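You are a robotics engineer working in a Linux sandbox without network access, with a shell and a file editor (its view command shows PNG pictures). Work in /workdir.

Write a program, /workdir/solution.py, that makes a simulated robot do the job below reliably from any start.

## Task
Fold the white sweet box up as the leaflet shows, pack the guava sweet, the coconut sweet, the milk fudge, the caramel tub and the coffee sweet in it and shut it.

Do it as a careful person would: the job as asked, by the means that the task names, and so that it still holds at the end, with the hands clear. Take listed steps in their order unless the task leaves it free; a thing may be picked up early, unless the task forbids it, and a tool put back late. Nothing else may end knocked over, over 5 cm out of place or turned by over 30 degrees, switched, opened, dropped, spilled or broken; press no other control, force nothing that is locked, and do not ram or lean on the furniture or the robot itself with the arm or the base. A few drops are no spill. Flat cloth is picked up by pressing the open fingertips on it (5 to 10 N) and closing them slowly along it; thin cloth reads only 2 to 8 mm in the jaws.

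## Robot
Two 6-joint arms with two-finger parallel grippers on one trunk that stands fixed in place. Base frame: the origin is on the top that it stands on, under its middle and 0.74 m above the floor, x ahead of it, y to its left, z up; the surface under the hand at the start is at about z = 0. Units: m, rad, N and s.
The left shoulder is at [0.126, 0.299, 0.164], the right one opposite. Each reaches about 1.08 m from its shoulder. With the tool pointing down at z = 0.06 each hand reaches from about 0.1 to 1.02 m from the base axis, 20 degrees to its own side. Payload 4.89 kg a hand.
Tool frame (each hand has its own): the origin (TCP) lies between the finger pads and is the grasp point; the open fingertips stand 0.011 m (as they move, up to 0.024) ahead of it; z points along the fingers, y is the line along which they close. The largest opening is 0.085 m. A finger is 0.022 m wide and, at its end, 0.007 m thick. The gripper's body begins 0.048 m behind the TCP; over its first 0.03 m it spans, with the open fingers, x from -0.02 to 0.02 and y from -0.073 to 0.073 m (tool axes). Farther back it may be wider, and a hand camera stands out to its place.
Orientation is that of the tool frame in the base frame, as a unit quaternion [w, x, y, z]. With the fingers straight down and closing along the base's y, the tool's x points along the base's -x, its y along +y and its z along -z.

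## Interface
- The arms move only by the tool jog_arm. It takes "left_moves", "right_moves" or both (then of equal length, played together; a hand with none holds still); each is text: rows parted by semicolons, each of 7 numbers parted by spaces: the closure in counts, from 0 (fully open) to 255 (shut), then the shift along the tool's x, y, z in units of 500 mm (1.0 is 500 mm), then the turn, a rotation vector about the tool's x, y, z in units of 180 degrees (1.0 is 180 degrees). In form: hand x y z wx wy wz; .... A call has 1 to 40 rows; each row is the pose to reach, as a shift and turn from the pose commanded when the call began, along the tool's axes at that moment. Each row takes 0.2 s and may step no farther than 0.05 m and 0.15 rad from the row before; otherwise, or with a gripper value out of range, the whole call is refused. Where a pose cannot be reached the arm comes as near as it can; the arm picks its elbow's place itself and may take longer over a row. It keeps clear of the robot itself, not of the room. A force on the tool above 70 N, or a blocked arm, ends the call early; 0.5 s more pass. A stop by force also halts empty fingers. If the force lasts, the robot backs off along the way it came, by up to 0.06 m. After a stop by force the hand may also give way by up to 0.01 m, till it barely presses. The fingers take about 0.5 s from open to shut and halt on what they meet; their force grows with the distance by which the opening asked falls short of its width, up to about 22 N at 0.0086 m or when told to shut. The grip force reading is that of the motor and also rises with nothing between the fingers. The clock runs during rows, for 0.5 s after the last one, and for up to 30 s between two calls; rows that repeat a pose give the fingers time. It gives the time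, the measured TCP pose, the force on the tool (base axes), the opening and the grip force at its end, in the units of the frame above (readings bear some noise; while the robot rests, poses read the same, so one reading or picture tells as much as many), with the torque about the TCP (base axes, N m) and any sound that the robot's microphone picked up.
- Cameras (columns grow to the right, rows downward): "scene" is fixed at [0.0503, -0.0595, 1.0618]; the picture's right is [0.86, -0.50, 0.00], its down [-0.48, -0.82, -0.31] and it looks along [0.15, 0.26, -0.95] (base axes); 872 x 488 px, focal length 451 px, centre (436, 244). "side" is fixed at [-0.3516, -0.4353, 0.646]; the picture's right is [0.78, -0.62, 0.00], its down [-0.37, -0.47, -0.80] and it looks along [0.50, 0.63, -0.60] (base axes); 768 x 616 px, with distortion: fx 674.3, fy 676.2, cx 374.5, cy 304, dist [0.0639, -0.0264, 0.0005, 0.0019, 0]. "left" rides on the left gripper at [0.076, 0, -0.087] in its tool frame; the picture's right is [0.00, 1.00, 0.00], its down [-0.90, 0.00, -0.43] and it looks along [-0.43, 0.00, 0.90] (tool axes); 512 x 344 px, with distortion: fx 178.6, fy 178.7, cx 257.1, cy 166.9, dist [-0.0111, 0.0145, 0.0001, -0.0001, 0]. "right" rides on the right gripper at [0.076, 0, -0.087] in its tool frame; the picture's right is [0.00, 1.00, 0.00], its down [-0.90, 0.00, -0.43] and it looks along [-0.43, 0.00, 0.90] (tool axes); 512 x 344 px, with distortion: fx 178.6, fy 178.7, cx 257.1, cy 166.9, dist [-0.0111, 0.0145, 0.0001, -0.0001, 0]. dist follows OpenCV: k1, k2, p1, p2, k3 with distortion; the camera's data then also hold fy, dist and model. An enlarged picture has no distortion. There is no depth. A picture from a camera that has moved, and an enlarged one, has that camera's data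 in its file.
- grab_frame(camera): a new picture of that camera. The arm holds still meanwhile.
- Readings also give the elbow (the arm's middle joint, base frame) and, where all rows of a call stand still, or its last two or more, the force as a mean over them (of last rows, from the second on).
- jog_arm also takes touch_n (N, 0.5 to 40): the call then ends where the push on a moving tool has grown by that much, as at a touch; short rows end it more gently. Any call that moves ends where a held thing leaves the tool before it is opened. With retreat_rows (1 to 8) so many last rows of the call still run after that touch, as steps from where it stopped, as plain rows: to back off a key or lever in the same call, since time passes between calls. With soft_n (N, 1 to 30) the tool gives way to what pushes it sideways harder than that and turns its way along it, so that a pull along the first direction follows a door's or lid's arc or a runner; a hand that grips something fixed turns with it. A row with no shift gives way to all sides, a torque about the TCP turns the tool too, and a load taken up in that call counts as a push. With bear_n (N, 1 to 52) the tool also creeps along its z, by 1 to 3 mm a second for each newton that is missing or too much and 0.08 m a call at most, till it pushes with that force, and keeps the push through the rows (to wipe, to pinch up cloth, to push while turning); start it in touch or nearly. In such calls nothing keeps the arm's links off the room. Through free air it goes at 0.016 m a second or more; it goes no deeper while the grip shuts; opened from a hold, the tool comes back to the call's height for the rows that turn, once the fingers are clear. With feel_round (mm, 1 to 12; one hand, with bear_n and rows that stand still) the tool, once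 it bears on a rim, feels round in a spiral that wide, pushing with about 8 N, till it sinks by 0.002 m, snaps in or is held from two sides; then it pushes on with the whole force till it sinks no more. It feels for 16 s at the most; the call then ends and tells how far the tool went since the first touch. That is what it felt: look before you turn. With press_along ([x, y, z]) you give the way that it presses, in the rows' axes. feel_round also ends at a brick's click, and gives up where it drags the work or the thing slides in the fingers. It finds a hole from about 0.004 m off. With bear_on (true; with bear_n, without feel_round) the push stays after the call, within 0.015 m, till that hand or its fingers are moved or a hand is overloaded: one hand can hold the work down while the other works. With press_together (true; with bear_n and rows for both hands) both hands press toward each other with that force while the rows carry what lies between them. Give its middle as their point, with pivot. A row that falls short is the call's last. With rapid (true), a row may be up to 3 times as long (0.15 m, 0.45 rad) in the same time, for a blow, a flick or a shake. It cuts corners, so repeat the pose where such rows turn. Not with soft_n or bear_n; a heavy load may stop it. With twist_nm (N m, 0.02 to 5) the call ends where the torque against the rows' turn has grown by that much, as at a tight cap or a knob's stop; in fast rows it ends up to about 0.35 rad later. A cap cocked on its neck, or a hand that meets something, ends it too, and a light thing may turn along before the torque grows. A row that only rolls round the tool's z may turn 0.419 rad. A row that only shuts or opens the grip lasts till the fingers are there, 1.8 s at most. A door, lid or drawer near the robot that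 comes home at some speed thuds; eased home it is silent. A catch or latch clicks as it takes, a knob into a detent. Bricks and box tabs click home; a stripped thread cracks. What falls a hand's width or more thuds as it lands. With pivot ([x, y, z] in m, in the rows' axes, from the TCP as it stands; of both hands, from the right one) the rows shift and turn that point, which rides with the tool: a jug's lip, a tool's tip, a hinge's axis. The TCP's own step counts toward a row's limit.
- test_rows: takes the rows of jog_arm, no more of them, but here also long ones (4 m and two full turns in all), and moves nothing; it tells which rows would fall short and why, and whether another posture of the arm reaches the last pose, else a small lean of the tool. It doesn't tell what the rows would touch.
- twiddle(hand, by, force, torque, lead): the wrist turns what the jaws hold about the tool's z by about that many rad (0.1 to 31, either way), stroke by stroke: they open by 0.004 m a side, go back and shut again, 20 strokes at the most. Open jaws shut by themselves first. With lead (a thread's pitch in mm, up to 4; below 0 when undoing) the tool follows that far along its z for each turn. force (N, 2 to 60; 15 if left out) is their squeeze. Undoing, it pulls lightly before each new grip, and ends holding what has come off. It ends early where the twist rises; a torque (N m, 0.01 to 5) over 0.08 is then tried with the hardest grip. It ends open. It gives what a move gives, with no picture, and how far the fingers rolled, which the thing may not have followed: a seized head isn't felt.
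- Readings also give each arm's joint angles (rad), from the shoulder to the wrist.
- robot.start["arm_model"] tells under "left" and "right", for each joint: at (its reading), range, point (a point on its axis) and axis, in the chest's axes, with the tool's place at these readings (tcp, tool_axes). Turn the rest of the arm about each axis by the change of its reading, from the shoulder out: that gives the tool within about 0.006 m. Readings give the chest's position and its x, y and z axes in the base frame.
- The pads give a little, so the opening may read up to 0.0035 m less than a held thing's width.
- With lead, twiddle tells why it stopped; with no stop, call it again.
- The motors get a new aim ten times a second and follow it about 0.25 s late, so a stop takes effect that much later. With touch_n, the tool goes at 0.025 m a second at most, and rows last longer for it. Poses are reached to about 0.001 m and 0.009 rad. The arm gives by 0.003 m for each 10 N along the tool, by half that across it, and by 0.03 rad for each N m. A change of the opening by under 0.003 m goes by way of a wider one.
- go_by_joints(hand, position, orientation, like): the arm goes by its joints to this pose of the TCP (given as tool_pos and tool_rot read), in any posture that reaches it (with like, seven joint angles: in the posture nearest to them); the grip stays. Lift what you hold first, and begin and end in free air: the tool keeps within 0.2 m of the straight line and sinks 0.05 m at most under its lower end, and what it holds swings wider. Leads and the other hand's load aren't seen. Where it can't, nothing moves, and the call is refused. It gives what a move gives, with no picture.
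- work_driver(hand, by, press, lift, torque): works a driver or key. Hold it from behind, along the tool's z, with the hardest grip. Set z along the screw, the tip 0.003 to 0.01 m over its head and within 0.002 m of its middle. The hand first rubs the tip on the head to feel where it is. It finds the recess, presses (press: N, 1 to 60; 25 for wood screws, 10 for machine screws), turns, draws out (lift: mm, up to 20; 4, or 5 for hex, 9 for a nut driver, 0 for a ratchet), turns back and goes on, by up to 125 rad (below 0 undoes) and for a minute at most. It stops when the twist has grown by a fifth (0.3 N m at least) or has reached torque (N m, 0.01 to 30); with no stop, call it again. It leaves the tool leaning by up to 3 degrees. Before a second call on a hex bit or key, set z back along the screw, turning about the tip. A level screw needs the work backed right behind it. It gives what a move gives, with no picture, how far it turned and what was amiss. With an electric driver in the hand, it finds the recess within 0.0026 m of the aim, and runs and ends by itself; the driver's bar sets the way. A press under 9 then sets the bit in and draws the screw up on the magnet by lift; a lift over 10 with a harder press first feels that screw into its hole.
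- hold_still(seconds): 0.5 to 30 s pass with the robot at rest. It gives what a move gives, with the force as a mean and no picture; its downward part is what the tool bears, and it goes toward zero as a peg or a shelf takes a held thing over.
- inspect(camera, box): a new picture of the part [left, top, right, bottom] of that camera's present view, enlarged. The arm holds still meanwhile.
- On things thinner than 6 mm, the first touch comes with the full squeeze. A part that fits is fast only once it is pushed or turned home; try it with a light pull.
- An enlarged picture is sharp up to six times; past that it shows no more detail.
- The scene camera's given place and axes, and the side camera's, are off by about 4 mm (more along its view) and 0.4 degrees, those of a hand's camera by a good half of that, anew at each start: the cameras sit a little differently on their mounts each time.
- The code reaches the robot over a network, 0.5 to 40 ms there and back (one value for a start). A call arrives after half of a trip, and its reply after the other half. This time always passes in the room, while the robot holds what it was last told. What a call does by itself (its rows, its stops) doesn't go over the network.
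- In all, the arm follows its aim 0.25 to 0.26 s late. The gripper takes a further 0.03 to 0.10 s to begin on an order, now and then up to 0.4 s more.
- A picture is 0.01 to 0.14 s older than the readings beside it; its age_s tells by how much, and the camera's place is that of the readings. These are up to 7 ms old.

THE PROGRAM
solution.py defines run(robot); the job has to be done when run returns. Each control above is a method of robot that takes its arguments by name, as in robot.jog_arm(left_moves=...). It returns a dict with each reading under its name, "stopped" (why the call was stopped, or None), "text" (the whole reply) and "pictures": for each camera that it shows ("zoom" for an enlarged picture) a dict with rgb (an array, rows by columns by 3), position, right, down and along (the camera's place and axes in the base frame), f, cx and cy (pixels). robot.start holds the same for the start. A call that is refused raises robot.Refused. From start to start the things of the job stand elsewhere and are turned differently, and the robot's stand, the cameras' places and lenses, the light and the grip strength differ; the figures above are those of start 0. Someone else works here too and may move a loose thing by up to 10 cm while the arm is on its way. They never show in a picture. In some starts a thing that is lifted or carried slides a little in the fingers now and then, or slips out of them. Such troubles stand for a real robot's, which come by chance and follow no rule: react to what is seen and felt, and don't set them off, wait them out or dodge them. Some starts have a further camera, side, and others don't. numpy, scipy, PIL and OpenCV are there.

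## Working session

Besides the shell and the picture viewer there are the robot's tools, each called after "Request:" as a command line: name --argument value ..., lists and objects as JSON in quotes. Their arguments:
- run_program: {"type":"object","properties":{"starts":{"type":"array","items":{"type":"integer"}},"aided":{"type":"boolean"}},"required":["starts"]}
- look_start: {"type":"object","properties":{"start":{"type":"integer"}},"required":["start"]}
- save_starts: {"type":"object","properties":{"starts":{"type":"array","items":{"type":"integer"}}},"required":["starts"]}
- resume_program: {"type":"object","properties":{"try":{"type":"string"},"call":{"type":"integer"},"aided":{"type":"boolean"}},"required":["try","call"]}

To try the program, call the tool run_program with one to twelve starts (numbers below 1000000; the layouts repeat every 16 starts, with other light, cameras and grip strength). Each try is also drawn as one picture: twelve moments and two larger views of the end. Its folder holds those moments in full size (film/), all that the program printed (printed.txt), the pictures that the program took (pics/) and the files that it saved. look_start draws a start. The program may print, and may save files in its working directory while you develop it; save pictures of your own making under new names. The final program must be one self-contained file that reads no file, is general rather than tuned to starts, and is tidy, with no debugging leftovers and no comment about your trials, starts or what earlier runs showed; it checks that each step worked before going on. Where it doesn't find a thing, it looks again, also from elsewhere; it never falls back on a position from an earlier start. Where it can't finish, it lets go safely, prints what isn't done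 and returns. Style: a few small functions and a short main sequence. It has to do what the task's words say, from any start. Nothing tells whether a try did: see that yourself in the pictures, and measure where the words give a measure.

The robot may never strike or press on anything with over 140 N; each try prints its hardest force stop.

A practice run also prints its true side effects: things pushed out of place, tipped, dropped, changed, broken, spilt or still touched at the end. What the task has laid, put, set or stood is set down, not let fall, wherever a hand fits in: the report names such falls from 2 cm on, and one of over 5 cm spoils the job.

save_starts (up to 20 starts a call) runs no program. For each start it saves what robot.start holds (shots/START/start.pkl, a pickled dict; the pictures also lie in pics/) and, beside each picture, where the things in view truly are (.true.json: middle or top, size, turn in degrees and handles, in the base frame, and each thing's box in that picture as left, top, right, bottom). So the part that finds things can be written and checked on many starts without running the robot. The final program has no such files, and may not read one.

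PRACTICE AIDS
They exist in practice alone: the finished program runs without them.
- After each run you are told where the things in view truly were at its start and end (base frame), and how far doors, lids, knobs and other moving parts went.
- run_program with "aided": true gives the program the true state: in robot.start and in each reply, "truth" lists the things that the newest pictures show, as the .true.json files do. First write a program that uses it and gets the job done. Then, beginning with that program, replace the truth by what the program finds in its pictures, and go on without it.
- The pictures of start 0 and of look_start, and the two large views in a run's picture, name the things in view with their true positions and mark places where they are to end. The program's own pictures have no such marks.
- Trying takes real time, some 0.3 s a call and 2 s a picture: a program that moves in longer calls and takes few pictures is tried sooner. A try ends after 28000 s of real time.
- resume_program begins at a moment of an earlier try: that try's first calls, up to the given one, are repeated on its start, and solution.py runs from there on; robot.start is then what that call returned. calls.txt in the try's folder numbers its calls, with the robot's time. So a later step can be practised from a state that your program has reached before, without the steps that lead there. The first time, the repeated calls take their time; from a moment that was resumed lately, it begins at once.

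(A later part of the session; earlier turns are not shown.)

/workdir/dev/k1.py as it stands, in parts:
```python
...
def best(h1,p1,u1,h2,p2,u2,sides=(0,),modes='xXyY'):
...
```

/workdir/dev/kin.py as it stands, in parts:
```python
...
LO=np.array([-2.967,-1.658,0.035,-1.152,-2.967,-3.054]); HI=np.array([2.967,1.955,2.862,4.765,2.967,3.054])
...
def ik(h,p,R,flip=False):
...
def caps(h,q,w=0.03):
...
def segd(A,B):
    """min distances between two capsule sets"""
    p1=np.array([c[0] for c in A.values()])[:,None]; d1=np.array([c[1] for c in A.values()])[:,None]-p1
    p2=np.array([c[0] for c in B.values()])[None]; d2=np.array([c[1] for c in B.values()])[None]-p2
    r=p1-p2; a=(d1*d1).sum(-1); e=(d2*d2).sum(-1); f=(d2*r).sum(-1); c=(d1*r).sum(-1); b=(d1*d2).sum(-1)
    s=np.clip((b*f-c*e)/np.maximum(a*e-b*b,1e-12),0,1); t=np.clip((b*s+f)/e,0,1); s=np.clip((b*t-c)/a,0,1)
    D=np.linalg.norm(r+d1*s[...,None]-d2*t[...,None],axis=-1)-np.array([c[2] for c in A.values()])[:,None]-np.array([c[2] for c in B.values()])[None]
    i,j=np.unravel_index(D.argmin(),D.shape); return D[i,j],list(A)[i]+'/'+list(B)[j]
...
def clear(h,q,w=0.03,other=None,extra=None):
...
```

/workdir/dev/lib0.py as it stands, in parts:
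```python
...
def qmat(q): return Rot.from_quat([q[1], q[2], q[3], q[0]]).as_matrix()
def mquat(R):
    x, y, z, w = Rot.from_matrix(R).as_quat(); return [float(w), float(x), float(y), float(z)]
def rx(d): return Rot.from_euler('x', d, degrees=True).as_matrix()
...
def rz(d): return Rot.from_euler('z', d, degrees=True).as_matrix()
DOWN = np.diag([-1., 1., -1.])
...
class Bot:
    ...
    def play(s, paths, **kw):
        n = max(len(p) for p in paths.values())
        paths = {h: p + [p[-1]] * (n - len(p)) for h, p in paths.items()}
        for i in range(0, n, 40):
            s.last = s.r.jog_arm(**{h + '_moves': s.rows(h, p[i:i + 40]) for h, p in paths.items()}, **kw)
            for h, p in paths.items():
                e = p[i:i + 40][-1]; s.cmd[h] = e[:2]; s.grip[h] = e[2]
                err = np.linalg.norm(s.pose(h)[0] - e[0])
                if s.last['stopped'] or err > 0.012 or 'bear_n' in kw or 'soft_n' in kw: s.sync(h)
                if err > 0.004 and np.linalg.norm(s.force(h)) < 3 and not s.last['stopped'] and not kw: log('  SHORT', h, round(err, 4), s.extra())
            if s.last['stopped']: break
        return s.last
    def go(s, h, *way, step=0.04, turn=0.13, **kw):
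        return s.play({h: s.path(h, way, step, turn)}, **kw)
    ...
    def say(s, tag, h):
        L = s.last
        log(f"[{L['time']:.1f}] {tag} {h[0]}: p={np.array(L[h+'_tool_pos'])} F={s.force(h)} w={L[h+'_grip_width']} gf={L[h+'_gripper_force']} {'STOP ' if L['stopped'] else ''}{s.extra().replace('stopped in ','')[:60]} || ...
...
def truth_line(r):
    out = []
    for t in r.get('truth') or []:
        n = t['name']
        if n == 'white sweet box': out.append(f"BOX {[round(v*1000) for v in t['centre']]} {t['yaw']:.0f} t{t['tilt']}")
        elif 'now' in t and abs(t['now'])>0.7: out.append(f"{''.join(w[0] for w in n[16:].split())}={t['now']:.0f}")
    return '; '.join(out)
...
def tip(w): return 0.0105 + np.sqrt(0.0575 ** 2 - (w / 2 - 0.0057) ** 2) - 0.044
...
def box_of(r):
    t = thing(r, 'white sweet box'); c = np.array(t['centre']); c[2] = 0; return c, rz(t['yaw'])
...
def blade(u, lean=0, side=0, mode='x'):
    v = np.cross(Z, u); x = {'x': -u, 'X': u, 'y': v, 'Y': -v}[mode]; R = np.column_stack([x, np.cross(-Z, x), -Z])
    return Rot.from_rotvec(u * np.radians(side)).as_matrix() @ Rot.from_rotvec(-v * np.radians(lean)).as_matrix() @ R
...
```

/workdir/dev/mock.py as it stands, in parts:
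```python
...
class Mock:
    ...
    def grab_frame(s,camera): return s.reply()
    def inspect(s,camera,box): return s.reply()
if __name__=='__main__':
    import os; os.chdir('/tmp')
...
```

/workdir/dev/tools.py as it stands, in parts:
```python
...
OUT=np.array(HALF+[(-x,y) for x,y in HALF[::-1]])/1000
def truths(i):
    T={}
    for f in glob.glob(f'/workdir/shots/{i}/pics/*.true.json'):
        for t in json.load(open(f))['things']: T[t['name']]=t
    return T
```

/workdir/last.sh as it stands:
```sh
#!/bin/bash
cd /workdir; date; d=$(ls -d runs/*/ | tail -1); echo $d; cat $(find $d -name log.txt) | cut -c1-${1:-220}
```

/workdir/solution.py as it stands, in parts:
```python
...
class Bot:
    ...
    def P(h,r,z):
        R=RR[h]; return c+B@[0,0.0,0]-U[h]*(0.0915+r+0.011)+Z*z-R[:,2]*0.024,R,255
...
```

```bash
cd /workdir/dev; python3 - <<'E'
s=open('mock.py').read()
s=s[:s.index("if __name__")]+'''class Cut(Exception): pass
def loadsol(path):
    spec=importlib.util.spec_from_file_location('sol',path); m=importlib.util.module_from_spec(spec); spec.loader.exec_module(m); return m
if __name__=='__main__':
    import os; os.chdir('/tmp')
    m=loadsol('/workdir/solution.py')
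    for a in sys.argv[1:]:
        if ':' in a:      # run:call  -> state saved by the program
            d,n=a.split(':'); d=glob.glob(f'/workdir/runs/{d}*')[0]
            S=[json.loads(l) for l in open(d+'/states.txt')]; S=S[-1] if n=='end' else min(S,key=lambda r:abs(r['time']-float(n)))
            r=Mock(int(d.split('start')[-1])%16); r.start.update(S); r.truth=S.get('truth') or r.truth
            r.P={h:(np.array(S[h+'_tool_pos']),qmat(S[h+'_tool_rot'])) for h in r.P}; r.q={h:kin.ik(h,*r.P[h]) for h in r.P}; r.w={h:S[h+'_grip_width'] for h in r.P}
        else: r=Mock(int(a))
        m.run(r); print('start',a,'time',round(r.t),'calls',r.n)
'''
open('mock.py','w').write(s)
s=open('lib0.py').read()
s=s.replace("            for h, p in paths.items():\n                e =","            keep(s.last)\n            for h, p in paths.items():\n                e =")
s+='''
def keep(r):
    import json
    with open('states.txt', 'a') as f: print(json.dumps({k: v for k, v in r.items() if k not in ('pictures', 'text')}, default=lambda a: np.asarray(a).tolist()), file=f)
'''
open('lib0.py','w').write(s)
from lib0 import *
import json
B=rz(-178)
RL=blade(B@[-1,0,0],10,0); RRr=blade(B@[1,0,0],0,-20,'x')
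S={'time':103,'left_tool_pos':[0.007,0.1695,0.0279],'left_tool_rot':mquat(RL),'right_tool_pos':[0.194,0.16,0.058],'right_tool_rot':mquat(RRr),'left_grip_width':0,'right_grip_width':0,'truth':[{'name':'white sweet box','centre':[0.085,0.174,0.002],'yaw':-178,'tilt':0}]}
open('/workdir/runs/015_start12/states.txt','w').write(json.dumps(S))
E
cat > e13.py <<'E'
def run(robot):
    b=Bot(robot); c,B=box_of(b.last); h='right'
    b.cmd['left']=(b.cmd['left'][0]-Z*0.006,b.cmd['left'][1])
    b.go(h,(b.cmd[h][0]+[0.02,0,0.04],))
    def ear(sx,sy,a,z,s=0.040):
        a_=np.radians(a); d=np.array([-sx*np.sin(a_),sy*np.cos(a_),0]); n=np.array([-sx*np.cos(a_),-sy*np.sin(a_),0])
        R=blade(B@[1,0,0],0,0,MODE)
        hw=0.011*abs(B@n@R[:,0])+0.0045*abs(B@n@R[:,1])
        return c+B@(np.array([sx*0.0915,sy*0.081,0])+s*d-n*(0.0015+hw))+Z*z-R[:,2]*0.024,R,255
    MODE='x'
    for sy in (1,-1):
        b.go(h,ear(-1,sy,-55,0.07),ear(-1,sy,-55,0.028)); b.say('at',h)
        a=-55
        for t in (0,45,90,50,130,90,145,100,160,120,70):
            b.go(h,*[ear(-1,sy,x,0.028) for x in np.linspace(a,t,2+int(abs(t-a)/20))],(None,)); b.say(f'ear{t}',h); a=t
        b.go(h,ear(-1,sy,a,0.07))
    robot.grab_frame(camera='scene')
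    # pole test
    b.go('left',(b.cmd['left'][0]+Z*0.15,),([0.15,0.17,0.25],),([0.35,0.3,0.3],),([0.48,0.5,0.26],DOWN))
    R=blade(B@[1,0,0],0,0,'y'); p=c+B@[-0.0915,-0.03,0.04]
    b.go(h,(p+Z*0.06,R,170),(p,),(p,R,255),(None,),(None,)); b.say('pinch',h)
    for q in ([0.12,0.13,0.04],[0.08,0.13,0.04],[0.04,0.13,0.04],[0.01,0.13,0.04],[0.01,0.11,0.04],[0.01,0.11,0.06],[0.01,0.11,0.08],[0.01,0.11,0.11],[0.01,0.11,0.15]):
        b.go(h,(q,),(None,),(None,),step=0.02); b.say('mv',h)
        if q[2] in (0.04,0.11) and q[1]==0.11: robot.grab_frame(camera='side')
E
cat lib0.py e13.py > ../solution.py; python3 mock.py 015:end
```

```text
TIGHT 16 (0.005, 'w2/w1(o)', 'right', 3, ((0.185), (0.299), (0.052))) ['run:123', 'go:53', 'play:43']
TIGHT 17 (-0.023, 'w3/w1(o)', 'right', 3, ((0.153), (0.295), (0.052))) ['run:123', 'go:53', 'play:43']
TIGHT 18 (-0.037, 'w3/w1(o)', 'right', 2, ((0.137), (0.276), (0.052))) ['run:123', 'go:53', 'play:43']
TIGHT 19 (-0.037, 'w3/w1(o)', 'right', 1, ((0.136), (0.274), (0.052))) ['run:123', 'go:53', 'play:43']
TIGHT 20 (-0.037, 'w3/w1(o)', 'right', 2, ((0.135), (0.27), (0.052))) ['run:123', 'go:53', 'play:43']
TIGHT 21 (-0.034, 'w3/w1(o)', 'right', 3, ((0.133), (0.263), (0.052))) ['run:123', 'go:53', 'play:43']
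TIGHT 22 (-0.034, 'w3/w1(o)', 'right', 0, ((0.133), (0.263), (0.052))) ['run:123', 'go:53', 'play:43']
TIGHT 23 (-0.031, 'w3/w1(o)', 'right', 3, ((0.133), (0.257), (0.052))) ['run:123', 'go:53', 'play:43']
TIGHT 24 (-0.031, 'w3/w1(o)', 'right', 0, ((0.133), (0.257), (0.052))) ['run:123', 'go:53', 'play:43']
TIGHT 25 (-0.023, 'w3/w1(o)', 'right', 3, ((0.134), (0.246), (0.052))) ['run:123', 'go:53', 'play:43']
TIGHT 26 (-0.036, 'w3/w1(o)', 'right', 3, ((0.139), (0.28), (0.052))) ['run:123', 'go:53', 'play:43']
TIGHT 27 (-0.036, 'w3/w1(o)', 'right', 0, ((0.139), (0.28), (0.073))) ['run:124', 'go:53', 'play:43']
TIGHT 28 (-0.081, 'shoulder/palm(o)', 'left', 22, ((0.48), (0.5), (0.266))) ['run:127', 'go:53', 'play:43']
TIGHT 29 (-0.079, 'palm/shoulder(o)', 'right', 0, ((0.141), (0.274), (0.094))) ['run:129', 'go:53', 'play:43']
TIGHT 30 (-0.009, 'w3/shoulder(o)', 'right', 0, ((0.164), (0.192), (0.04))) ['run:131', 'go:53', 'play:43']
TIGHT 33 (0.009, 'w2/tube', 'right', 1, ((0.01), (0.13), (0.04))) ['run:131', 'go:53', 'play:43']
TIGHT 34 (0.003, 'w2/tube', 'right', 0, ((0.01), (0.11), (0.04))) ['run:131', 'go:53', 'play:43']
TIGHT 35 (0.007, 'w2/tube', 'right', 0, ((0.01), (0.11), (0.06))) ['run:131', 'go:53', 'play:43']
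TIGHT 36 (0.012, 'w2/tube', 'right', 0, ((0.01), (0.11), (0.08))) ['run:131', 'go:53', 'play:43']
TIGHT 37 (0.016, 'w2/tube', 'right', 0, ((0.01), (0.11), (0.095))) ['run:131', 'go:53', 'play:43']
TIGHT 38 (0.024, 'w2/tube', 'right', 0, ((0.01), (0.11), (0.13))) ['run:131', 'go:53', 'play:43']
start 015:end time 61 calls 38
```

```bash
cd /workdir/dev; python3 - <<'E'
s=open('e13.py').read()
s=s.replace("for sy in (1,-1):","for sy in (1,):")
s=s.replace("b.go('left',(b.cmd['left'][0]+Z*0.15,),([0.15,0.17,0.25],),([0.35,0.3,0.3],),([0.48,0.5,0.26],DOWN))","b.go('left',(b.cmd['left'][0]+Z*0.1,),([-0.15,0.2,0.2],DOWN),([-0.3,0.35,0.25],rz(-45)@DOWN))")
s=s.replace("R=blade(B@[1,0,0],0,0,'y'); p=","R=rx(-15)@blade(B@[1,0,0],0,0,'y'); p=")
open('e13.py','w').write(s)
E
cat lib0.py e13.py > ../solution.py; python3 mock.py 015:end
```

```text
start 015:end time 40 calls 25
```

Request:
resume_program --try "015_start12" --call 34 --aided true

```text
start 12: the program ran to its end; ended at 100 s after 28 calls; force stops 0; side effects: none; picture: runs/016_start12/film.png
truly, at the start (base frame, m): white sweet box middle [0.085, 0.176, 0.002], turned -179.0 degrees; guava sweet middle [0.299, 0.297, 0.018], turned -86.0 degrees; white sweet box inside top [0.085, 0.175, 0.003], turned -179.0 degrees; coconut sweet middle [0.299, 0.207, 0.018], turned -90.0 degrees; milk fudge middle [0.298, 0.117, 0.018], turned -96.0 degrees; caramel tub middle [0.298, 0.027, 0.018], turned -90.0 degrees; coffee sweet middle [0.298, -0.063, 0.018], turned -87.0 degrees; sweet box leaflet middle [0.513, 0.045, 0.133], turned -73.0 degrees; yellow face cloth middle [0.356, 0.613, 0.02], its own corners [[0.258, 0.627, 0.003], [0.335, 0.555, 0.003], [0.529, 0.632, 0.003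], [0.325, 0.723, 0.005]], 34% lying open; sweets board middle [0.298, 0.117, 0.005], turned -90.0 degrees; white sweet box left front ear middle [0.2, 0.288, 0.002], turned to -0.0 degrees (shut 90.0, open 0.0); white sweet box left back ear middle [0.203, 0.07, 0.002], turned to 0.0 degrees (shut 90.0, open 0.0); white sweet box left lid wing middle [0.195, -0.037, 0.002], turned to 0.0 degrees (shut 90.0, open 0.0)
truly, at the end (base frame, m): white sweet box middle [0.085, 0.175, 0.002], turned -178.0 degrees; guava sweet middle [0.299, 0.297, 0.018], turned -86.0 degrees; white sweet box inside top [0.085, 0.173, 0.003], turned -178.0 degrees; coconut sweet middle [0.299, 0.207, 0.018], turned -90.0 degrees; milk fudge middle [0.298, 0.117, 0.018], turned -96.0 degrees; caramel tub middle [0.298, 0.027, 0.018], turned -90.0 degrees; coffee sweet middle [0.298, -0.063, 0.018], turned -87.0 degrees; white sweet box right back ear middle [-0.028, 0.063, 0.005], turned to 0.0 degrees (shut 90.0, open 0.0); white sweet box right side middle [-0.031, 0.172, 0.005], turned to 7.5 degrees (shut 90.0, open 0.0); white sweet box back wall middle [0.088, 0.066, 0.002], turned to 0.0 degrees (shut 90.0, open 0.0); white sweet box right lid wing middle [-0.015, -0.044, 0.002], turned to 1.0 degrees (shut 90.0, open 0.0); white sweet box lid middle [0.09, -0.038, 0.002], turned to -0.0 degrees (shut 90.0, open 0.0); white sweet box right front ear middle [-0.034, 0.282, 0.005], turned to -0.0 degrees (shut 90.0, open 0.0); white sweet box left back ear middle [0.199, 0.069, 0.016], turned to -1.5 degrees (shut 90.0, open 0.0); white sweet box left side middle [0.196, 0.178, 0.017], turned to 38.3 degrees (shut 90.0, open 0.0); white sweet box front wall middle [0.082, 0.283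, 0.002], turned to 0.5 degrees (shut 90.0, open 0.0)
truly, parts that move: white sweet box left front ear turns from 90 (shut) to 0 (open) degrees: -0 at the start, -0 to -0 on the way, -0 at the end; white sweet box left back ear turns from 90 (shut) to 0 (open) degrees: 0 at the start, -2.5 to 0 on the way, -1.5 at the end; white sweet box left lid wing turns from 90 (shut) to 0 (open) degrees: 0 at the start, 0 to 0.6 on the way, 0.6 at the end; white sweet box right side turns from 90 (shut) to 0 (open) degrees: 7.5 at the start, 7.5 to 7.5 on the way, 7.5 at the end; white sweet box left side turns from 90 (shut) to 0 (open) degrees: 24.2 at the start, 24.2 to 99.2 on the way, 38.3 at the end; white sweet box right back ear turns from 90 (shut) to 0 (open) degrees: -0.6 at the start, -0.6 to 0 on the way, 0 at the end; white sweet box right front ear turns from 90 (shut) to 0 (open) degrees: -0.1 at the start, -0.1 to -0 on the way, -0 at the end; white sweet box back wall turns from 90 (shut) to 0 (open) degrees: -0.2 at the start, -0.2 to 1 on the way, 0 at the end
```

```bash
/workdir/last.sh 200
```

```text
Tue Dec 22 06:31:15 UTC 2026
runs/016_start12/
[61.0] at r: p=[0.2165 0.085  0.0514] F=[-0.1 -0.5  1.6] w=0.0 gf=31.5  || BOX [84, 175, 2] -178 t0; lbe=-2; rs=8; ls=32
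[62.6] ear0 r: p=[0.1922 0.0591 0.0503] F=[-0.4  0.   0.3] w=0.0 gf=31.2  || BOX [84, 175, 2] -178 t0; lbe=-2; rs=8; ls=38
[64.1] ear45 r: p=[0.1577 0.0596 0.0508] F=[ 0.5 -0.7 -0.1] w=0.0 gf=31.5  || BOX [84, 175, 2] -178 t0; rs=8; lbe=-2; ls=38
[65.7] ear90 r: p=[0.1374 0.0895 0.0524] F=[ 0.1 -0.3 -0.6] w=0.0 gf=31.3  || BOX [85, 175, 2] -178 t0; rs=8; lbe=-2; ls=38
[67.2] ear50 r: p=[0.1558 0.0611 0.053 ] F=[-0.3  0.3 -0.4] w=0.0 gf=31.5  || BOX [85, 175, 2] -178 t0; rs=8; lbe=-2; ls=38
[69.2] ear130 r: p=[0.1386 0.1123 0.0517] F=[-1.   0.6 -0.5] w=0.0 gf=31.3  || BOX [85, 175, 2] -178 t0; rs=8; lbe=-2; ls=38
[70.7] ear90 r: p=[0.1387 0.0889 0.0517] F=[-0.3  1.7 -0.4] w=0.0 gf=31.6  || BOX [85, 175, 2] -178 t0; rs=8; lbe=-2; ls=38
[72.3] ear145 r: p=[0.1426 0.1209 0.0519] F=[ 0.1 -0.4  1.1] w=0.0 gf=31.0  || BOX [85, 175, 2] -178 t0; rs=8; lbe=-2; ls=38
[73.8] ear100 r: p=[0.1351 0.0952 0.0515] F=[0.1 0.4 0.6] w=0.0 gf=31.5  || BOX [85, 175, 2] -178 t0; rs=8; lbe=-2; ls=38
[75.6] ear160 r: p=[0.1509 0.1281 0.052 ] F=[ 0.   0.5 -0.1] w=0.0 gf=31.6  || BOX [85, 175, 2] -178 t0; rs=8; ls=38; lbe=-2
[77.1] ear120 r: p=[0.1386 0.1062 0.0519] F=[ 0.5  0.5 -0.9] w=0.0 gf=31.8  || BOX [85, 175, 2] -178 t0; rs=8; lbe=-2; ls=38
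[78.7] ear70 r: p=[0.1442 0.0738 0.0511] F=[-0.5  0.6  0. ] w=0.0 gf=31.0  || BOX [85, 175, 2] -178 t0; rs=8; lbe=-2; ls=38
[88.0] pinch r: p=[0.1734 0.2102 0.0389] F=[-0.6 -0.9  0.1] w=0.0 gf=31.1  || BOX [85, 175, 2] -178 t0; ls=38; lbe=-2; rs=8
[90.0] mv r: p=[0.1201 0.1314 0.0396] F=[ 0.2 -0.1  0.1] w=0.0 gf=31.6  || BOX [85, 175, 2] -178 t0; ls=38; lbe=-2; rs=8
[91.3] mv r: p=[0.0791 0.1318 0.039 ] F=[-0.6  0.2  0.5] w=0.0 gf=32.0  || BOX [85, 175, 2] -178 t0; rs=8; ls=38; lbe=-2
[92.7] mv r: p=[0.0392 0.1312 0.0395] F=[ 0.6  0.1 -0.1] w=0.0 gf=31.4  || BOX [85, 175, 2] -178 t0; rs=8; ls=38; lbe=-2; rlw=1
[94.0] mv r: p=[0.0091 0.1305 0.0395] F=[ 0.  -0.8  0.2] w=0.0 gf=31.6  || BOX [85, 175, 2] -178 t0; rs=8; rlw=1; ls=38
[95.2] mv r: p=[0.0086 0.1115 0.0375] F=[ 0.  -0.6 -0.7] w=0.0 gf=31.1  || BOX [85, 175, 2] -178 t0; rs=8; rlw=1; lbe=-2; ls=38
[96.4] mv r: p=[0.0085 0.1113 0.0588] F=[ 0.3 -0.4 -0.7] w=0.0 gf=30.9  || BOX [85, 175, 2] -178 t0; rs=8; rlw=1; lbe=-2; ls=38
[97.5] mv r: p=[0.0082 0.1095 0.0792] F=[ 0.3 -0.5 -0.4] w=0.0 gf=31.0  || BOX [85, 175, 2] -178 t0; rs=8; rlw=1; lbe=-2; ls=38
[98.9] mv r: p=[0.0089 0.1081 0.109 ] F=[0.4 0.  0.3] w=0.0 gf=31.5  || BOX [85, 175, 2] -178 t0; rs=8; rlw=1; lbe=-2; ls=38
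[100.3] mv r: p=[0.0095 0.1084 0.148 ] F=[-0.3 -0.2  0.2] w=0.0 gf=30.9  || BOX [85, 175, 2] -178 t0; rs=8; rlw=1; lbe=-2; ls=38
```

```bash
cd /workdir; tail -3 runs/015_start12/calls.txt
```

```text
51 92.9 s jog_arm
52 103.4 s hold_still
53 103.5 s grab_frame
```

Request:
resume_program --try "015_start12" --call 52 --aided true

```text
start 12: the program ran to its end; ended at 145 s after 28 calls; force stops 1, the hardest at 70 N; side effects: sweet box is still touched; sweet box left side is still touched; sweet box left back ear is still touched; picture: runs/017_start12/film.png
truly, at the start (base frame, m): white sweet box middle [0.085, 0.176, 0.002], turned -179.0 degrees; guava sweet middle [0.299, 0.297, 0.018], turned -86.0 degrees; white sweet box inside top [0.085, 0.175, 0.003], turned -179.0 degrees; coconut sweet middle [0.299, 0.207, 0.018], turned -90.0 degrees; milk fudge middle [0.298, 0.117, 0.018], turned -96.0 degrees; caramel tub middle [0.298, 0.027, 0.018], turned -90.0 degrees; coffee sweet middle [0.298, -0.063, 0.018], turned -87.0 degrees; sweet box leaflet middle [0.513, 0.045, 0.133], turned -73.0 degrees; yellow face cloth middle [0.356, 0.613, 0.02], its own corners [[0.258, 0.627, 0.003], [0.335, 0.555, 0.003], [0.529, 0.632, 0.003], [0.325, 0.723, 0.005]], 34% lying open; sweets board middle [0.298, 0.117, 0.005], turned -90.0 degrees; white sweet box left front ear middle [0.2, 0.288, 0.002], turned to -0.0 degrees (shut 90.0, open 0.0); white sweet box left back ear middle [0.203, 0.07, 0.002], turned to 0.0 degrees (shut 90.0, open 0.0); white sweet box left lid wing middle [0.195, -0.037, 0.002], turned to 0.0 degrees (shut 90.0, open 0.0)
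truly, at the end (base frame, m): white sweet box middle [-0.064, 0.059, 0.038], turned -162.0 degrees; guava sweet middle [0.299, 0.297, 0.018], turned -86.0 degrees; white sweet box inside top [-0.064, 0.057, 0.038], turned -162.0 degrees; coconut sweet middle [0.299, 0.207, 0.018], turned -90.0 degrees; milk fudge middle [0.298, 0.117, 0.018], turned -96.0 degrees; caramel tub middle [0.298, 0.027, 0.018], turned -90.0 degrees; coffee sweet middle [0.298, -0.063, 0.018], turned -87.0 degrees; white sweet box left side middle [0.025, 0.077, 0.07], turned to 84.1 degrees (shut 90.0, open 0.0); white sweet box left front ear middle [0.009, 0.174, 0.109], turned to -36.8 degrees (shut 90.0, open 0.0); white sweet box front wall middle [-0.099, 0.154, 0.078], turned to -0.2 degrees (shut 90.0, open 0.0); white sweet box wall top middle [-0.108, 0.178, 0.088], turned to -0.0 degrees (shut 90.0, open 0.0); white sweet box left back ear middle [0.064, -0.015, 0.03], turned to -8.9 degrees (shut 90.0, open 0.0); white sweet box inner wall middle [-0.116, 0.202, 0.098], turned to -0.0 degrees (shut 90.0, open 0.0); white sweet box back wall middle [-0.03, -0.038, 0.007], turned to 23.9 degrees (shut 90.0, open 0.0); white sweet box right side middle [-0.174, 0.023, 0.028], turned to 7.6 degrees (shut 90.0, open 0.0); white sweet box right front ear middle [-0.209, 0.119, 0.069], turned to -0.1 degrees (shut 90.0, open 0.0)
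truly, parts that move: white sweet box left front ear turns from 90 (shut) to 0 (open) degrees: -0 at the start, -76.1 to -0 on the way, -36.8 at the end; white sweet box left back ear turns from 90 (shut) to 0 (open) degrees: 0 at the start, -76.1 to 157.4 on the way, -8.9 at the end; white sweet box left lid wing turns from 90 (shut) to 0 (open) degrees: 0 at the start, 0 to 0.6 on the way, 0.6 at the end; white sweet box left side turns from 90 (shut) to 0 (open) degrees: 99.2 at the start, 59.2 to 160.3 on the way, 84.1 at the end; white sweet box right side turns from 90 (shut) to 0 (open) degrees: 7.5 at the start, 7.5 to 7.6 on the way, 7.6 at the end; white sweet box right back ear turns from 90 (shut) to 0 (open) degrees: -0.1 at the start, -0.1 to -0.1 on the way, -0.1 at the end; white sweet box right front ear turns from 90 (shut) to 0 (open) degrees: -0.1 at the start, -0.1 to -0.1 on the way, -0.1 at the end; white sweet box back wall turns from 90 (shut) to 0 (open) degrees: 1 at the start, -0.3 to 23.9 on the way, 23.9 at the end
```

```bash
/workdir/last.sh 200
```

```text
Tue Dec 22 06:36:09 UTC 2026
runs/017_start12/
[105.9] at r: p=[0.2184 0.0848 0.0524] F=[ 1.4  1.  -0.7] w=0.0 gf=30.8  || BOX [85, 174, 2] -178 t0; lbe=-37; rs=8; ls=90
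[107.5] ear0 r: p=[0.1925 0.056  0.0528] F=[ 1.  -0.5  0.2] w=0.0 gf=28.8  || BOX [85, 174, 2] -178 t0; rs=8; ls=90
[109.0] ear45 r: p=[0.161  0.0569 0.0519] F=[-0.1  0.2  0.7] w=0.0 gf=31.3  || BOX [85, 174, 2] -178 t0; lbe=44; rs=8; ls=93
[110.6] ear90 r: p=[0.1387 0.0891 0.0515] F=[-0.1 -1.  -0.2] w=0.0 gf=31.3  || BOX [85, 174, 2] -178 t0; lbe=104; rs=8; ls=92
[112.1] ear50 r: p=[0.158  0.0594 0.0527] F=[0.3 0.5 0.8] w=0.0 gf=31.5  || BOX [85, 174, 2] -178 t0; lbe=54; rs=8; ls=88
[114.1] ear130 r: p=[0.1407 0.111  0.0526] F=[-0.5 -0.2 -0.2] w=0.0 gf=31.8  || BOX [85, 174, 2] -178 t0; lbe=133; rs=8; ls=87
[115.6] ear90 r: p=[0.1393 0.088  0.0516] F=[-0.1 -0.4 -0.5] w=0.0 gf=31.6  || BOX [85, 174, 2] -178 t0; lbe=100; rs=8; ls=83
[117.2] ear145 r: p=[0.1441 0.1192 0.0519] F=[-0.3  0.7 -0.5] w=0.0 gf=31.6  || BOX [85, 174, 2] -178 t0; lbe=141; rs=8; ls=82
[118.7] ear100 r: p=[0.1391 0.0939 0.0523] F=[-1.2 -1.4 -0.1] w=0.0 gf=31.7  || BOX [85, 174, 2] -178 t0; lbe=109; rs=8; ls=82
[120.5] ear160 r: p=[0.153  0.1274 0.0519] F=[ 0.  -0.8 -0.1] w=0.0 gf=31.6  || BOX [85, 174, 2] -178 t0; lbe=157; rs=8; ls=82; lfe=-37
[122.0] ear120 r: p=[0.1392 0.1037 0.0528] F=[-0.2 -0.8  0. ] w=0.0 gf=31.2  || BOX [85, 174, 2] -178 t0; lbe=122; rs=8; ls=82
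[123.6] ear70 r: p=[0.1455 0.0718 0.0536] F=[-0.4  0.2 -0.1] w=0.0 gf=31.5  || BOX [85, 174, 2] -178 t0; lbe=81; rs=8; ls=82
[132.9] pinch r: p=[0.1748 0.2098 0.04  ] F=[-0.5  1.3  0.8] w=0.0032 gf=33.8  || BOX [84, 174, 2] -178 t0; ls=90; lfe=-37; lbe=81; rs=8
[134.8] mv r: p=[0.1199 0.1281 0.0401] F=[ 1.   0.7 -0.9] w=0.0032 gf=33.6  || BOX [29, 92, 2] -178 t0; ls=90; lfe=-37; lbe=81; rs=8
[136.2] mv r: p=[0.078  0.1281 0.0408] F=[-0.6 -0.6  0.3] w=0.0032 gf=33.3  || BOX [-12, 92, 2] -178 t0; ls=89; lfe=-37; lbe=45; rs=8
[137.5] mv r: p=[0.0403 0.1294 0.0411] F=[6.  2.1 0.2] w=0.0032 gf=33.5  || BOX [-49, 90, 2] -176 t1; ls=89; lfe=-37; lbe=-13; rs=8
[138.9] mv r: p=[0.0103 0.1298 0.0419] F=[11.   1.  -0.1] w=0.0089 gf=38.5  || BOX [-69, 69, 2] -162 t1; ls=86; lfe=-37; lbe=-27; rs=8
[140.0] mv r: p=[0.0103 0.1115 0.0427] F=[ 6.6  9.9 -1.8] w=0.0105 gf=38.4  || BOX [-66, 47, 3] -159 t1; ls=85; lfe=-37; lbe=-2; bw=1; rs=8
[141.2] mv r: p=[0.0121 0.1111 0.0593] F=[ 8.3  5.4 -5.6] w=0.0105 gf=39.0  || BOX [-64, 47, 14] -159 t4; ls=83; lfe=-37; lbe=-2; rs=8
[142.4] mv r: p=[0.0125 0.1104 0.0764] F=[ 12.5   1.6 -13.5] w=0.0105 gf=38.1  || BOX [-62, 48, 21] -159 t10; ls=78; lfe=-37; lbe=-2; bw=4; rs=8
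[143.7] mv r: p=[0.0122 0.1043 0.0948] F=[ 14.9  -8.  -38.6] w=0.0115 gf=38.4  || BOX [-63, 46, 32] -159 t18; ls=77; lfe=-37; lbe=-3; bw=19; rs=8
[144.8] mv r: p=[0.0142 0.1083 0.1109] F=[ 5.1  8.8 -7.7] w=0.009 gf=38.3 STOP row 3 (right hand): the force on the tool passed its limit a || BOX [-64, 59, 38] -162 t23; ls=84; lfe=-37; lbe=-9; bw=24
```

View /workdir/runs/017_start12/film.png

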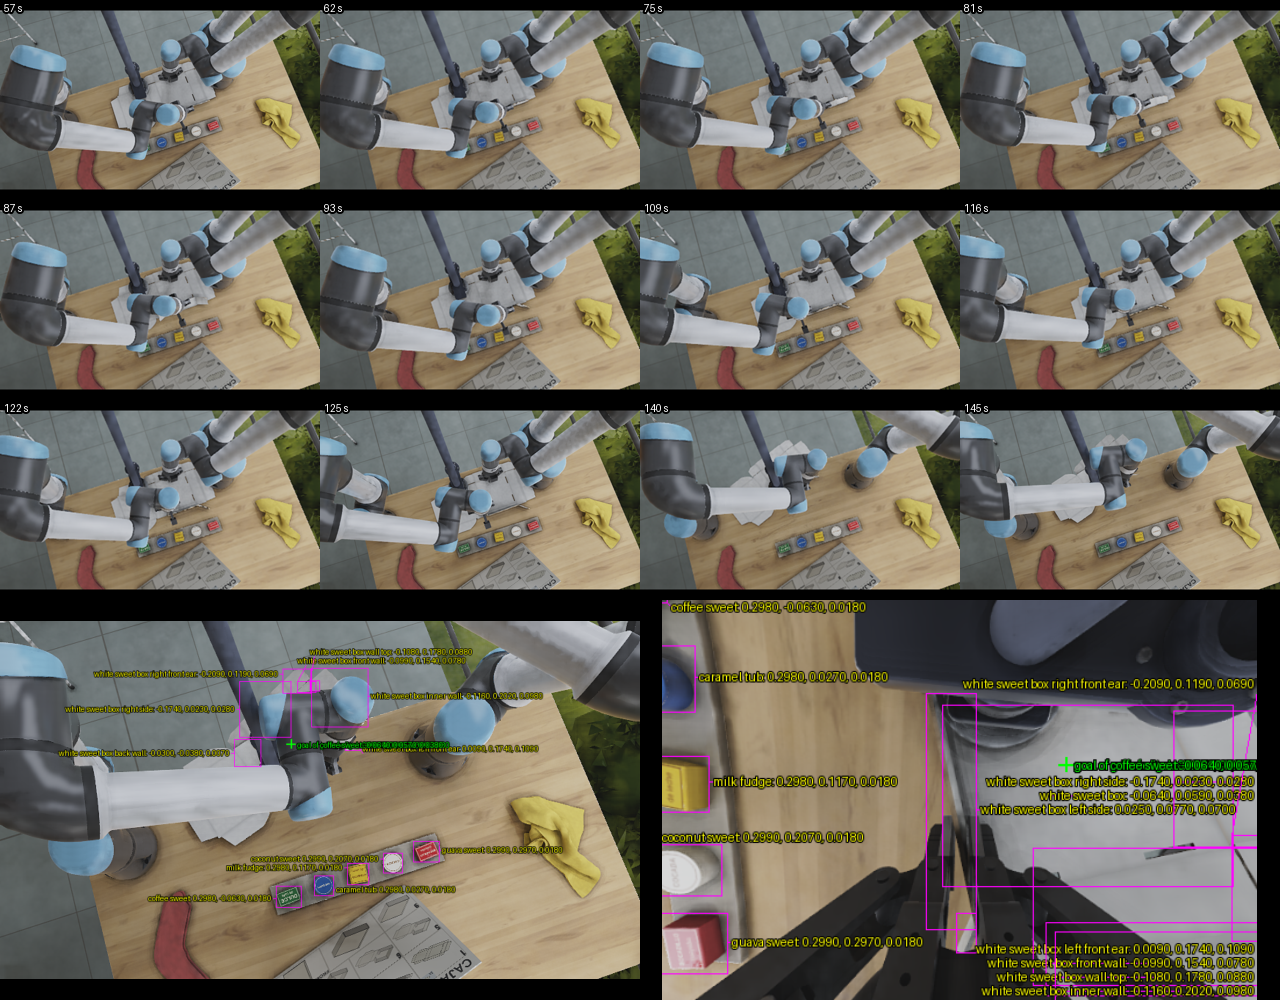

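```bash
cd /workdir/dev; cat > opt.py <<'E'
from kin import *
from lib0 import blade,Rot
rng=np.random.default_rng(0)
def leanR(lx,ly):
    """lean: the wrist is displaced toward (lx,ly) degrees"""
    return Rot.from_rotvec(np.radians([-ly,lx,0])).as_matrix()
def toolR(yaw,lx,ly): return leanR(lx,ly)@rz(yaw)@DOWN
def stand(C):
    d=9
    for n in ('w1','w2','w3','cam','fore','palm'):
        for p in C[n][:2]:
            r=C[n][2]; d=min(d,max((0.34+0.55*p[2]-p[0])*0.876-r,p[2]-r-0.27))
    return d+0.02,'stand'
def score(items):
    """items: list of dict hand->(tip,R,w); min clearance"""
    worst=(9,''); cache={}
    for it in items:
        CC={}
        for h,(t,R,w) in it.items():
            key=(h,t.tobytes(),R.tobytes(),w)
            if key not in cache:
                q=ik(h,t-R[:,2]*tip(w),R)
                if q is None: return (-2,'noik '+h)
                c=clear(h,q,w); C=caps(h,q,w); c=min(c,stand(C))
                m=np.minimum(q-LO,HI-q).min(); c=min(c,(m*0.25,'lim%d'%(np.minimum(q-LO,HI-q).argmin()+1)))
                cache[key]=(c,C)
            c,CC[h]=cache[key]; worst=min(worst,(c[0],h[0]+':'+c[1]))
        if len(CC)==2: worst=min(worst,segd(CC['left'],CC['right']))
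    return worst
def search(f,lo,hi,n=300,m=500,cap=0.07,pen=None,seeds=3):
    lo=np.array(lo,float); hi=np.array(hi,float)
    def val(x):
        s=f(x); return min(s[0],cap)-(pen(x) if pen else 0),s
    X=lo+(hi-lo)*rng.random((n,len(lo))); V=[val(x) for x in X]; best=None
    for i in np.argsort([-v[0] for v in V])[:seeds]:
        x,v=X[i],V[i]
        for k in range(m//seeds):
            y=np.clip(x+(hi-lo)*rng.normal(size=len(lo))*0.2*(1-k/(m//seeds)*0.9)*(rng.random(len(lo))<0.4),lo,hi); u=val(y)
            if u[0]>v[0]: x,v=y,u
        if best is None or v[0]>best[1][0]: best=(x,v)
    return best[0],best[1][1]
OTHER={'left':'right','right':'left'}
def frame(x,y,yaw):
    B=rz(yaw); c=np.array([x,y,0]); return (lambda *p:c+B@np.array(p)*0.001),B
def show(tag,x,s): print(tag,np.round(x).astype(int).tolist(),round(s[0],3),s[1],flush=True)
E
cat > o1.py <<'E'
from opt import *
# station frame: axes as the world's when yaw=0
def wall(W,sx,poses,flip):
    def f(v):
        yw,side,hx,hy,hyaw,lx,ly,lean=v; it=[]
        for pose in poses:
            P,B=frame(*pose); H=(P(-sx*hx,hy,3),B@toolR(hyaw,lx,ly),0)
            R=B@toolR(flip,-3*sx,side); R2=B@toolR(flip,lean*sx,side)
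            for t,r in ((P(sx*158,yw,0),R),(P(sx*135,yw,30),R),(P(sx*65,yw,17),R2)): it.append({W:(t,r,0),OTHER[W]:H})
        return score(it)
    return search(f,[-60,-20,-10,-65,-180,-25,-25,-3],[60,20,50,65,180,25,25,20],n=150,m=450,pen=lambda v:1e-4*(abs(v[1])+abs(v[5])+abs(v[6])+abs(v[7])))
for W in ('right','left'):
  for flip in (0,180):
    show(f'far {W} {flip}',*wall(W,1,[(0.045,0.16,-22),(0.045,0.16,20)],flip))
    show(f'near {W} {flip}',*wall(W,-1,[(0.07,0.197,0)],flip))
E
cat > o2.py <<'E'
from opt import *
def earpts(sx,sy):
    out=[]
    for a in (-55,0,50,110,160):
        a=np.radians(a); d=np.array([-sx*np.sin(a),sy*np.cos(a)]); n=np.array([-sx*np.cos(a),-sy*np.sin(a)])
        out.append(np.array([sx*91.5,sy*81])+40*d-n*(1.5+11*abs(n[0])+4.5*abs(n[1])))
    return out
def ears(W,which,pose):
    def f(v):
        hx,hy,hyaw,lx,ly=v[:5]; it=[]
        P,B=frame(*pose); H=(P(hx,hy,3),B@toolR(hyaw,lx,ly),0)
        for k,(sx,sy) in enumerate(which):
            fl,wx,wy=v[5+3*k:8+3*k]; R=B@toolR(0 if fl<0 else 180,wx,wy)
            it+=[{W:(P(*e,15),R,0),OTHER[W]:H} for e in earpts(sx,sy)]
        return score(it)
    return search(f,[-45,-120,-180,-25,-25]+[-9,-10,-25]*len(which),[45,120,180,25,25]+[9,10,25]*len(which),n=150,m=450,pen=lambda v:1e-4*(np.abs(v[3:]).sum()))
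for pose in ((0.07,0.197,0),(0.07,0.14,0),(0.0,0.18,-90)):
  for e in ((1,-1),(-1,-1),(1,1),(-1,1)):
    for W in ('right','left'): show(f'{pose} {e} {W}',*ears(W,[e],pose))
E
(python3 o1.py > /tmp/o1.txt &  python3 o2.py > /tmp/o2.txt; wait); cat /tmp/o1.txt /tmp/o2.txt
```

```text
far right 0 [-41, -7, 32, 55, 52, -8, -18, 19] 0.036 r:palm/bracket
near right 0 [-56, 6, 50, -44, -160, 4, 3, 12] 0.029 w2/w1
far right 180 [-17, -12, 36, 6, 28, 0, -9, 13] 0.045 l:lim3
near right 180 [-60, 8, 31, 32, 180, 16, -21, 16] 0.032 shoulder/palm
far left 0 [60, -17, 50, -21, 23, 24, -22, 19] 0.029 r:cam/bracket
near left 0 [0, -18, 50, -40, 152, 17, -12, 0] 0.071 l:lim3
far left 180 [4, -4, 12, -33, -10, 11, -17, 20] 0.023 palm/w3
near left 180 [21, -20, 50, 0, 161, 25, 0, 19] 0.071 cam/palm
(0.07, 0.197, 0) (1, -1) right [-45, 20, 4, -15, -23, 2, 6, -15] 0.07 l:lim3
(0.07, 0.197, 0) (1, -1) left [-45, -82, 131, 3, -8, 6, 10, 8] 0.021 w3/palm
(0.07, 0.197, 0) (-1, -1) right [45, -56, 141, 25, 0, -4, 7, 13] 0.009 w2/w3
(0.07, 0.197, 0) (-1, -1) left [45, -120, 94, 1, -1, 0, -10, 9] 0.019 l:lim3
(0.07, 0.197, 0) (1, 1) right [-45, 32, -106, -25, -13, 6, 10, -25] 0.045 l:lim3
(0.07, 0.197, 0) (1, 1) left [30, -120, -164, 0, -11, 1, 10, -25] 0.034 l:lim3
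(0.07, 0.197, 0) (-1, 1) right [-37, 20, 30, 9, -15, -1, -6, -25] -0.034 w3/w1
(0.07, 0.197, 0) (-1, 1) left [15, -120, -14, 1, 0, 0, -10, -25] 0.014 l:palm/shoulder
(0.07, 0.14, 0) (1, -1) right [-45, 87, 19, -17, -25, 2, 10, -1] 0.071 l:palm/table
(0.07, 0.14, 0) (1, -1) left [-45, -7, -22, -25, 7, 6, 10, 18] 0.032 w2/w1
(0.07, 0.14, 0) (-1, -1) right [42, 77, -28, 5, 0, -1, -1, 25] -0.007 r:f1/foot
(0.07, 0.14, 0) (-1, -1) left [34, -118, 121, 0, 0, -1, 0, 18] -0.009 l:f1/foot
(0.07, 0.14, 0) (1, 1) right [-45, -1, -45, -25, 1, 2, 10, -25] 0.052 w1/w3
(0.07, 0.14, 0) (1, 1) left [45, -120, 125, 21, -20, -8, 2, -23] 0.051 l:lim3
(0.07, 0.14, 0) (-1, 1) right [27, -120, -36, 25, -25, 0, -10, -14] -0.009 r:w2/tube
(0.07, 0.14, 0) (-1, 1) left [45, -66, 180, 1, -4, -6, -10, -21] 0.051 l:lim3
(0.0, 0.18, -90) (1, -1) right [45, 120, -112, 0, 0, 2, -1, 7] -0.015 r:w1/tube
(0.0, 0.18, -90) (1, -1) left [40, 120, -67, 0, 0, 0, -10, -25] 0.044 l:palm/bracket
(0.0, 0.18, -90) (-1, -1) right [-45, 120, 39, -4, 13, -5, 4, -24] -0.009 r:fore/tube
(0.0, 0.18, -90) (-1, -1) left [45, 120, 23, 2, 0, -2, 10, -25] 0.065 l:lim3
(0.0, 0.18, -90) (1, 1) right [3, -120, 144, 2, 0, 1, -10, 25] 0.059 r:palm/bracket
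(0.0, 0.18, -90) (1, 1) left [40, -84, 72, -7, -8, 0, -9, 25] 0.043 r:fore/tube
(0.0, 0.18, -90) (-1, 1) right [-1, -96, 128, 0, -4, 0, 10, 25] 0.037 base/palm
(0.0, 0.18, -90) (-1, 1) left [-20, -120, 15, 1, 0, 1, 10, 5] -0.023 l:palm/shoulder
```

```bash
cd /workdir/dev; python3 - <<'E'
from tools import *
for i in range(16):
    T=truths(i); b=T['white sweet box']; d=T['sweets board']; l=T['sweet box leaflet']
    def cs(t): return np.array([np.array(t['centre'])+rz(t['yaw'])@[a*t['size'][0]/2,c*t['size'][1]/2,0] for a in(-1,1) for c in (-1,1)])
    C=cs(d); L=cs(l); o=np.c_[OUT,0*OUT[:,0]]@rz(b['yaw']).T+b['centre']
    n=rz(d['yaw'])@[0,1,0]; n*=np.sign(n[0]); loc=(o-d['centre'])@rz(d['yaw']); m=abs(loc[:,0])<0.22
    gap=-((o[m]-d['centre'])@n).max()-0.036
    print(i,'box',b['centre'][:2],b['yaw']%360,'board',d['centre'][:2],d['yaw'],'minx',C[:,0].min().round(3),'gap',gap.round(3),'leaf minx',L[:,0].min().round(3),'outx',o[:,0].min().round(3),o[:,0].max().round(3))
E
cat > o3.py <<'E'
from opt import *
from o2h import *
import sys
for e,done in (((1,-1),[]),((1,1),[(1,-1)]),((-1,1),[(1,-1),(1,1)]),((-1,-1),[(1,-1),(1,1),(-1,1)])):
    W=sys.argv[1]
    def f(v):
        pose=(v[0]/1000,v[1]/1000,v[2]); hx,hy,hyaw,lx,ly,fl,wx,wy=v[3:]
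        P,B=frame(*pose); r=room(P,done)
        if r[0]<0.0: return r
        H=(P(hx,hy,3),B@toolR(hyaw,lx,ly),0); R=B@toolR(0 if fl<0 else 180,wx,wy)
        return min(r,score([{W:(P(*p,15),R,0),OTHER[W]:H} for p in earpts(*e)]))
    for rng_ in ((-30,30),(-100,-30)):
        show(f'{e} {W}',*search(f,[-20,100,rng_[0],-45,-130,-180,-25,-25,-9,-12,-20],[120,250,rng_[1],45,130,180,25,25,9,12,20],n=1000,m=1500,pen=lambda v:5e-5*np.abs(v[6:]).sum()))
E
cat > o2h.py <<'E'
from opt import *
def earpts(sx,sy):
    out=[]
    for a in (-20,0,50,110,160):
        a=np.radians(a); d=np.array([-sx*np.sin(a),sy*np.cos(a)]); n=np.array([-sx*np.cos(a),-sy*np.sin(a)])
        out.append(np.array([sx*91.5,sy*81])+40*d-n*(1.5+11*abs(n[0])+4.5*abs(n[1])))
    return out
def room(P,done):
    """clearance (+0.035) of raised parts to foot and arm base, of all to the board; station frame: +y front"""
    pts=[]
    for sx in (-1,1):
        pts+=[(sx*103,y) for y in (-81,-40,0,40,81)]
        for sy in (-1,1):
            pts+=[(sx*x,sy*83) for x in (30,60,90)]
            if (sx,sy) not in done: pts+=[(sx*103,sy*110),(sx*103,sy*140),(sx*70,sy*138),(sx*45,sy*120)]
    W=np.array([P(*p,0)[:2] for p in pts])
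    F=np.array([P(*p,0)[:2] for p in ((88,191),(-88,191),(128,-184),(128,-268),(-128,-268),(-128,-184),(71,-332),(-71,-332))])
    return min((np.linalg.norm(W,axis=1).min()-0.05+0.035,'foot'),(np.linalg.norm(W-[0.06,0.42],axis=1).min()-0.075+0.035,'armbase'),(0.217-max(W[:,0].max(),F[:,0].max())+0.04,'board'))
E
(python3 o3.py left > /tmp/o1.txt &  python3 o3.py right > /tmp/o2.txt; wait); cat /tmp/o1.txt /tmp/o2.txt
```

```text
0 box [0.09, 0.171] 170.0 board [0.301, 0.037] 87.0 minx 0.254 gap 0.032 leaf minx 0.388 outx -0.083 0.248
1 box [0.097, 0.189] 177.0 board [0.307, 0.118] -93.0 minx 0.26 gap 0.037 leaf minx 0.405 outx -0.048 0.242
2 box [0.011, 0.196] 162.0 board [0.254, 0.166] -88.0 minx 0.21 gap 0.034 leaf minx 0.33 outx -0.194 0.18
3 box [0.107, 0.16] 172.0 board [0.327, 0.123] -91.0 minx 0.287 gap 0.032 leaf minx 0.432 outx -0.058 0.261
4 box [0.02, 0.185] 177.0 board [0.265, 0.167] -93.0 minx 0.218 gap 0.069 leaf minx 0.372 outx -0.125 0.165
5 box [0.061, 0.247] 170.0 board [0.275, 0.164] -92.0 minx 0.231 gap 0.027 leaf minx 0.352 outx -0.112 0.219
6 box [0.011, 0.201] 162.0 board [0.252, 0.169] -90.0 minx 0.216 gap 0.036 leaf minx 0.314 outx -0.194 0.18
7 box [0.014, 0.187] 182.0 board [0.254, 0.172] -93.0 minx 0.207 gap 0.056 leaf minx 0.336 outx -0.129 0.157
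8 box [0.059, 0.153] 176.0 board [0.254, 0.173] -90.0 minx 0.218 gap 0.012 leaf minx 0.34 outx -0.088 0.206
9 box [0.047, -0.157] 180.0 board [0.275, -0.136] -92.0 minx 0.231 gap 0.048 leaf minx 0.34 outx -0.094 0.188
10 box [0.114, 0.175] 179.0 board [0.315, 0.17] -90.0 minx 0.279 gap 0.023 leaf minx 0.404 outx -0.028 0.256
11 box [0.046, 0.199] 163.0 board [0.263, 0.176] -93.0 minx 0.216 gap 0.018 leaf minx 0.324 outx -0.155 0.214
12 box [0.085, 0.176] 181.0 board [0.298, 0.117] -90.0 minx 0.262 gap 0.035 leaf minx 0.359 outx -0.057 0.227
13 box [0.032, 0.201] 156.0 board [0.255, 0.288] 86.0 minx 0.204 gap 0.009 leaf minx 0.337 outx -0.194 0.208
14 box [0.026, -0.148] 181.0 board [0.26, -0.136] -85.0 minx 0.205 gap 0.051 leaf minx 0.336 outx -0.116 0.168
15 box [0.07, 0.223] 200.0 board [0.322, 0.168] -90.0 minx 0.286 gap 0.004 leaf minx 0.403 outx -0.102 0.282
(1, -1) left [71, 220, 2, -45, -104, 127, -25, 11, 7, 7, 3] 0.033 r:w1/tube
(1, -1) left [-20, 207, -100, -3, 130, -180, 0, 13, 0, 0, -16] 0.072 w1/w3
(1, 1) left [89, 188, -8, 45, -122, 56, 25, -13, 3, 12, -20] 0.045 l:lim3
(1, 1) left [9, 183, -81, 24, -128, 121, -7, 0, 2, -2, 20] 0.045 board
(-1, 1) left [-20, 165, -2, 45, -1, -66, 24, -16, -2, -12, -20] 0.066 foot
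(-1, 1) left [10, 160, -100, 30, -121, 113, -4, -1, 9, 6, 19] 0.044 board
(-1, -1) left [-12, 183, -23, 45, -30, -115, 25, -5, -3, -12, -8] 0.066 palm/palm
(-1, -1) left [-20, 217, -48, 45, 130, 171, 19, 1, 0, 1, -15] 0.07 l:lim3
(1, -1) right [49, 212, -3, -41, -83, 34, -17, -1, 7, 12, -13] 0.059 armbase
(1, -1) right [19, 211, -63, -42, -130, 16, -18, -5, -1, 1, 20] 0.026 armbase
(1, 1) right [26, 162, -25, -45, 32, 151, -25, -21, 0, 12, -19] 0.059 l:palm/table
(1, 1) right [-20, 187, -80, -45, -130, 105, -1, -9, 0, 1, 13] 0.07 w1/w2
(-1, 1) right [14, 129, 26, 40, 29, 78, 14, -3, -3, -3, 1] 0.011 foot
(-1, 1) right [-9, 185, -99, -16, -128, 99, 0, -19, 5, 10, 17] 0.063 foot
(-1, -1) right [55, 102, 4, -2, -27, 166, 0, 0, 0, 0, 0] -0.0 foot
(-1, -1) right [29, 147, -48, 17, 42, 169, 5, 11, 8, -8, 0] 0.022 r:w1/tube
```

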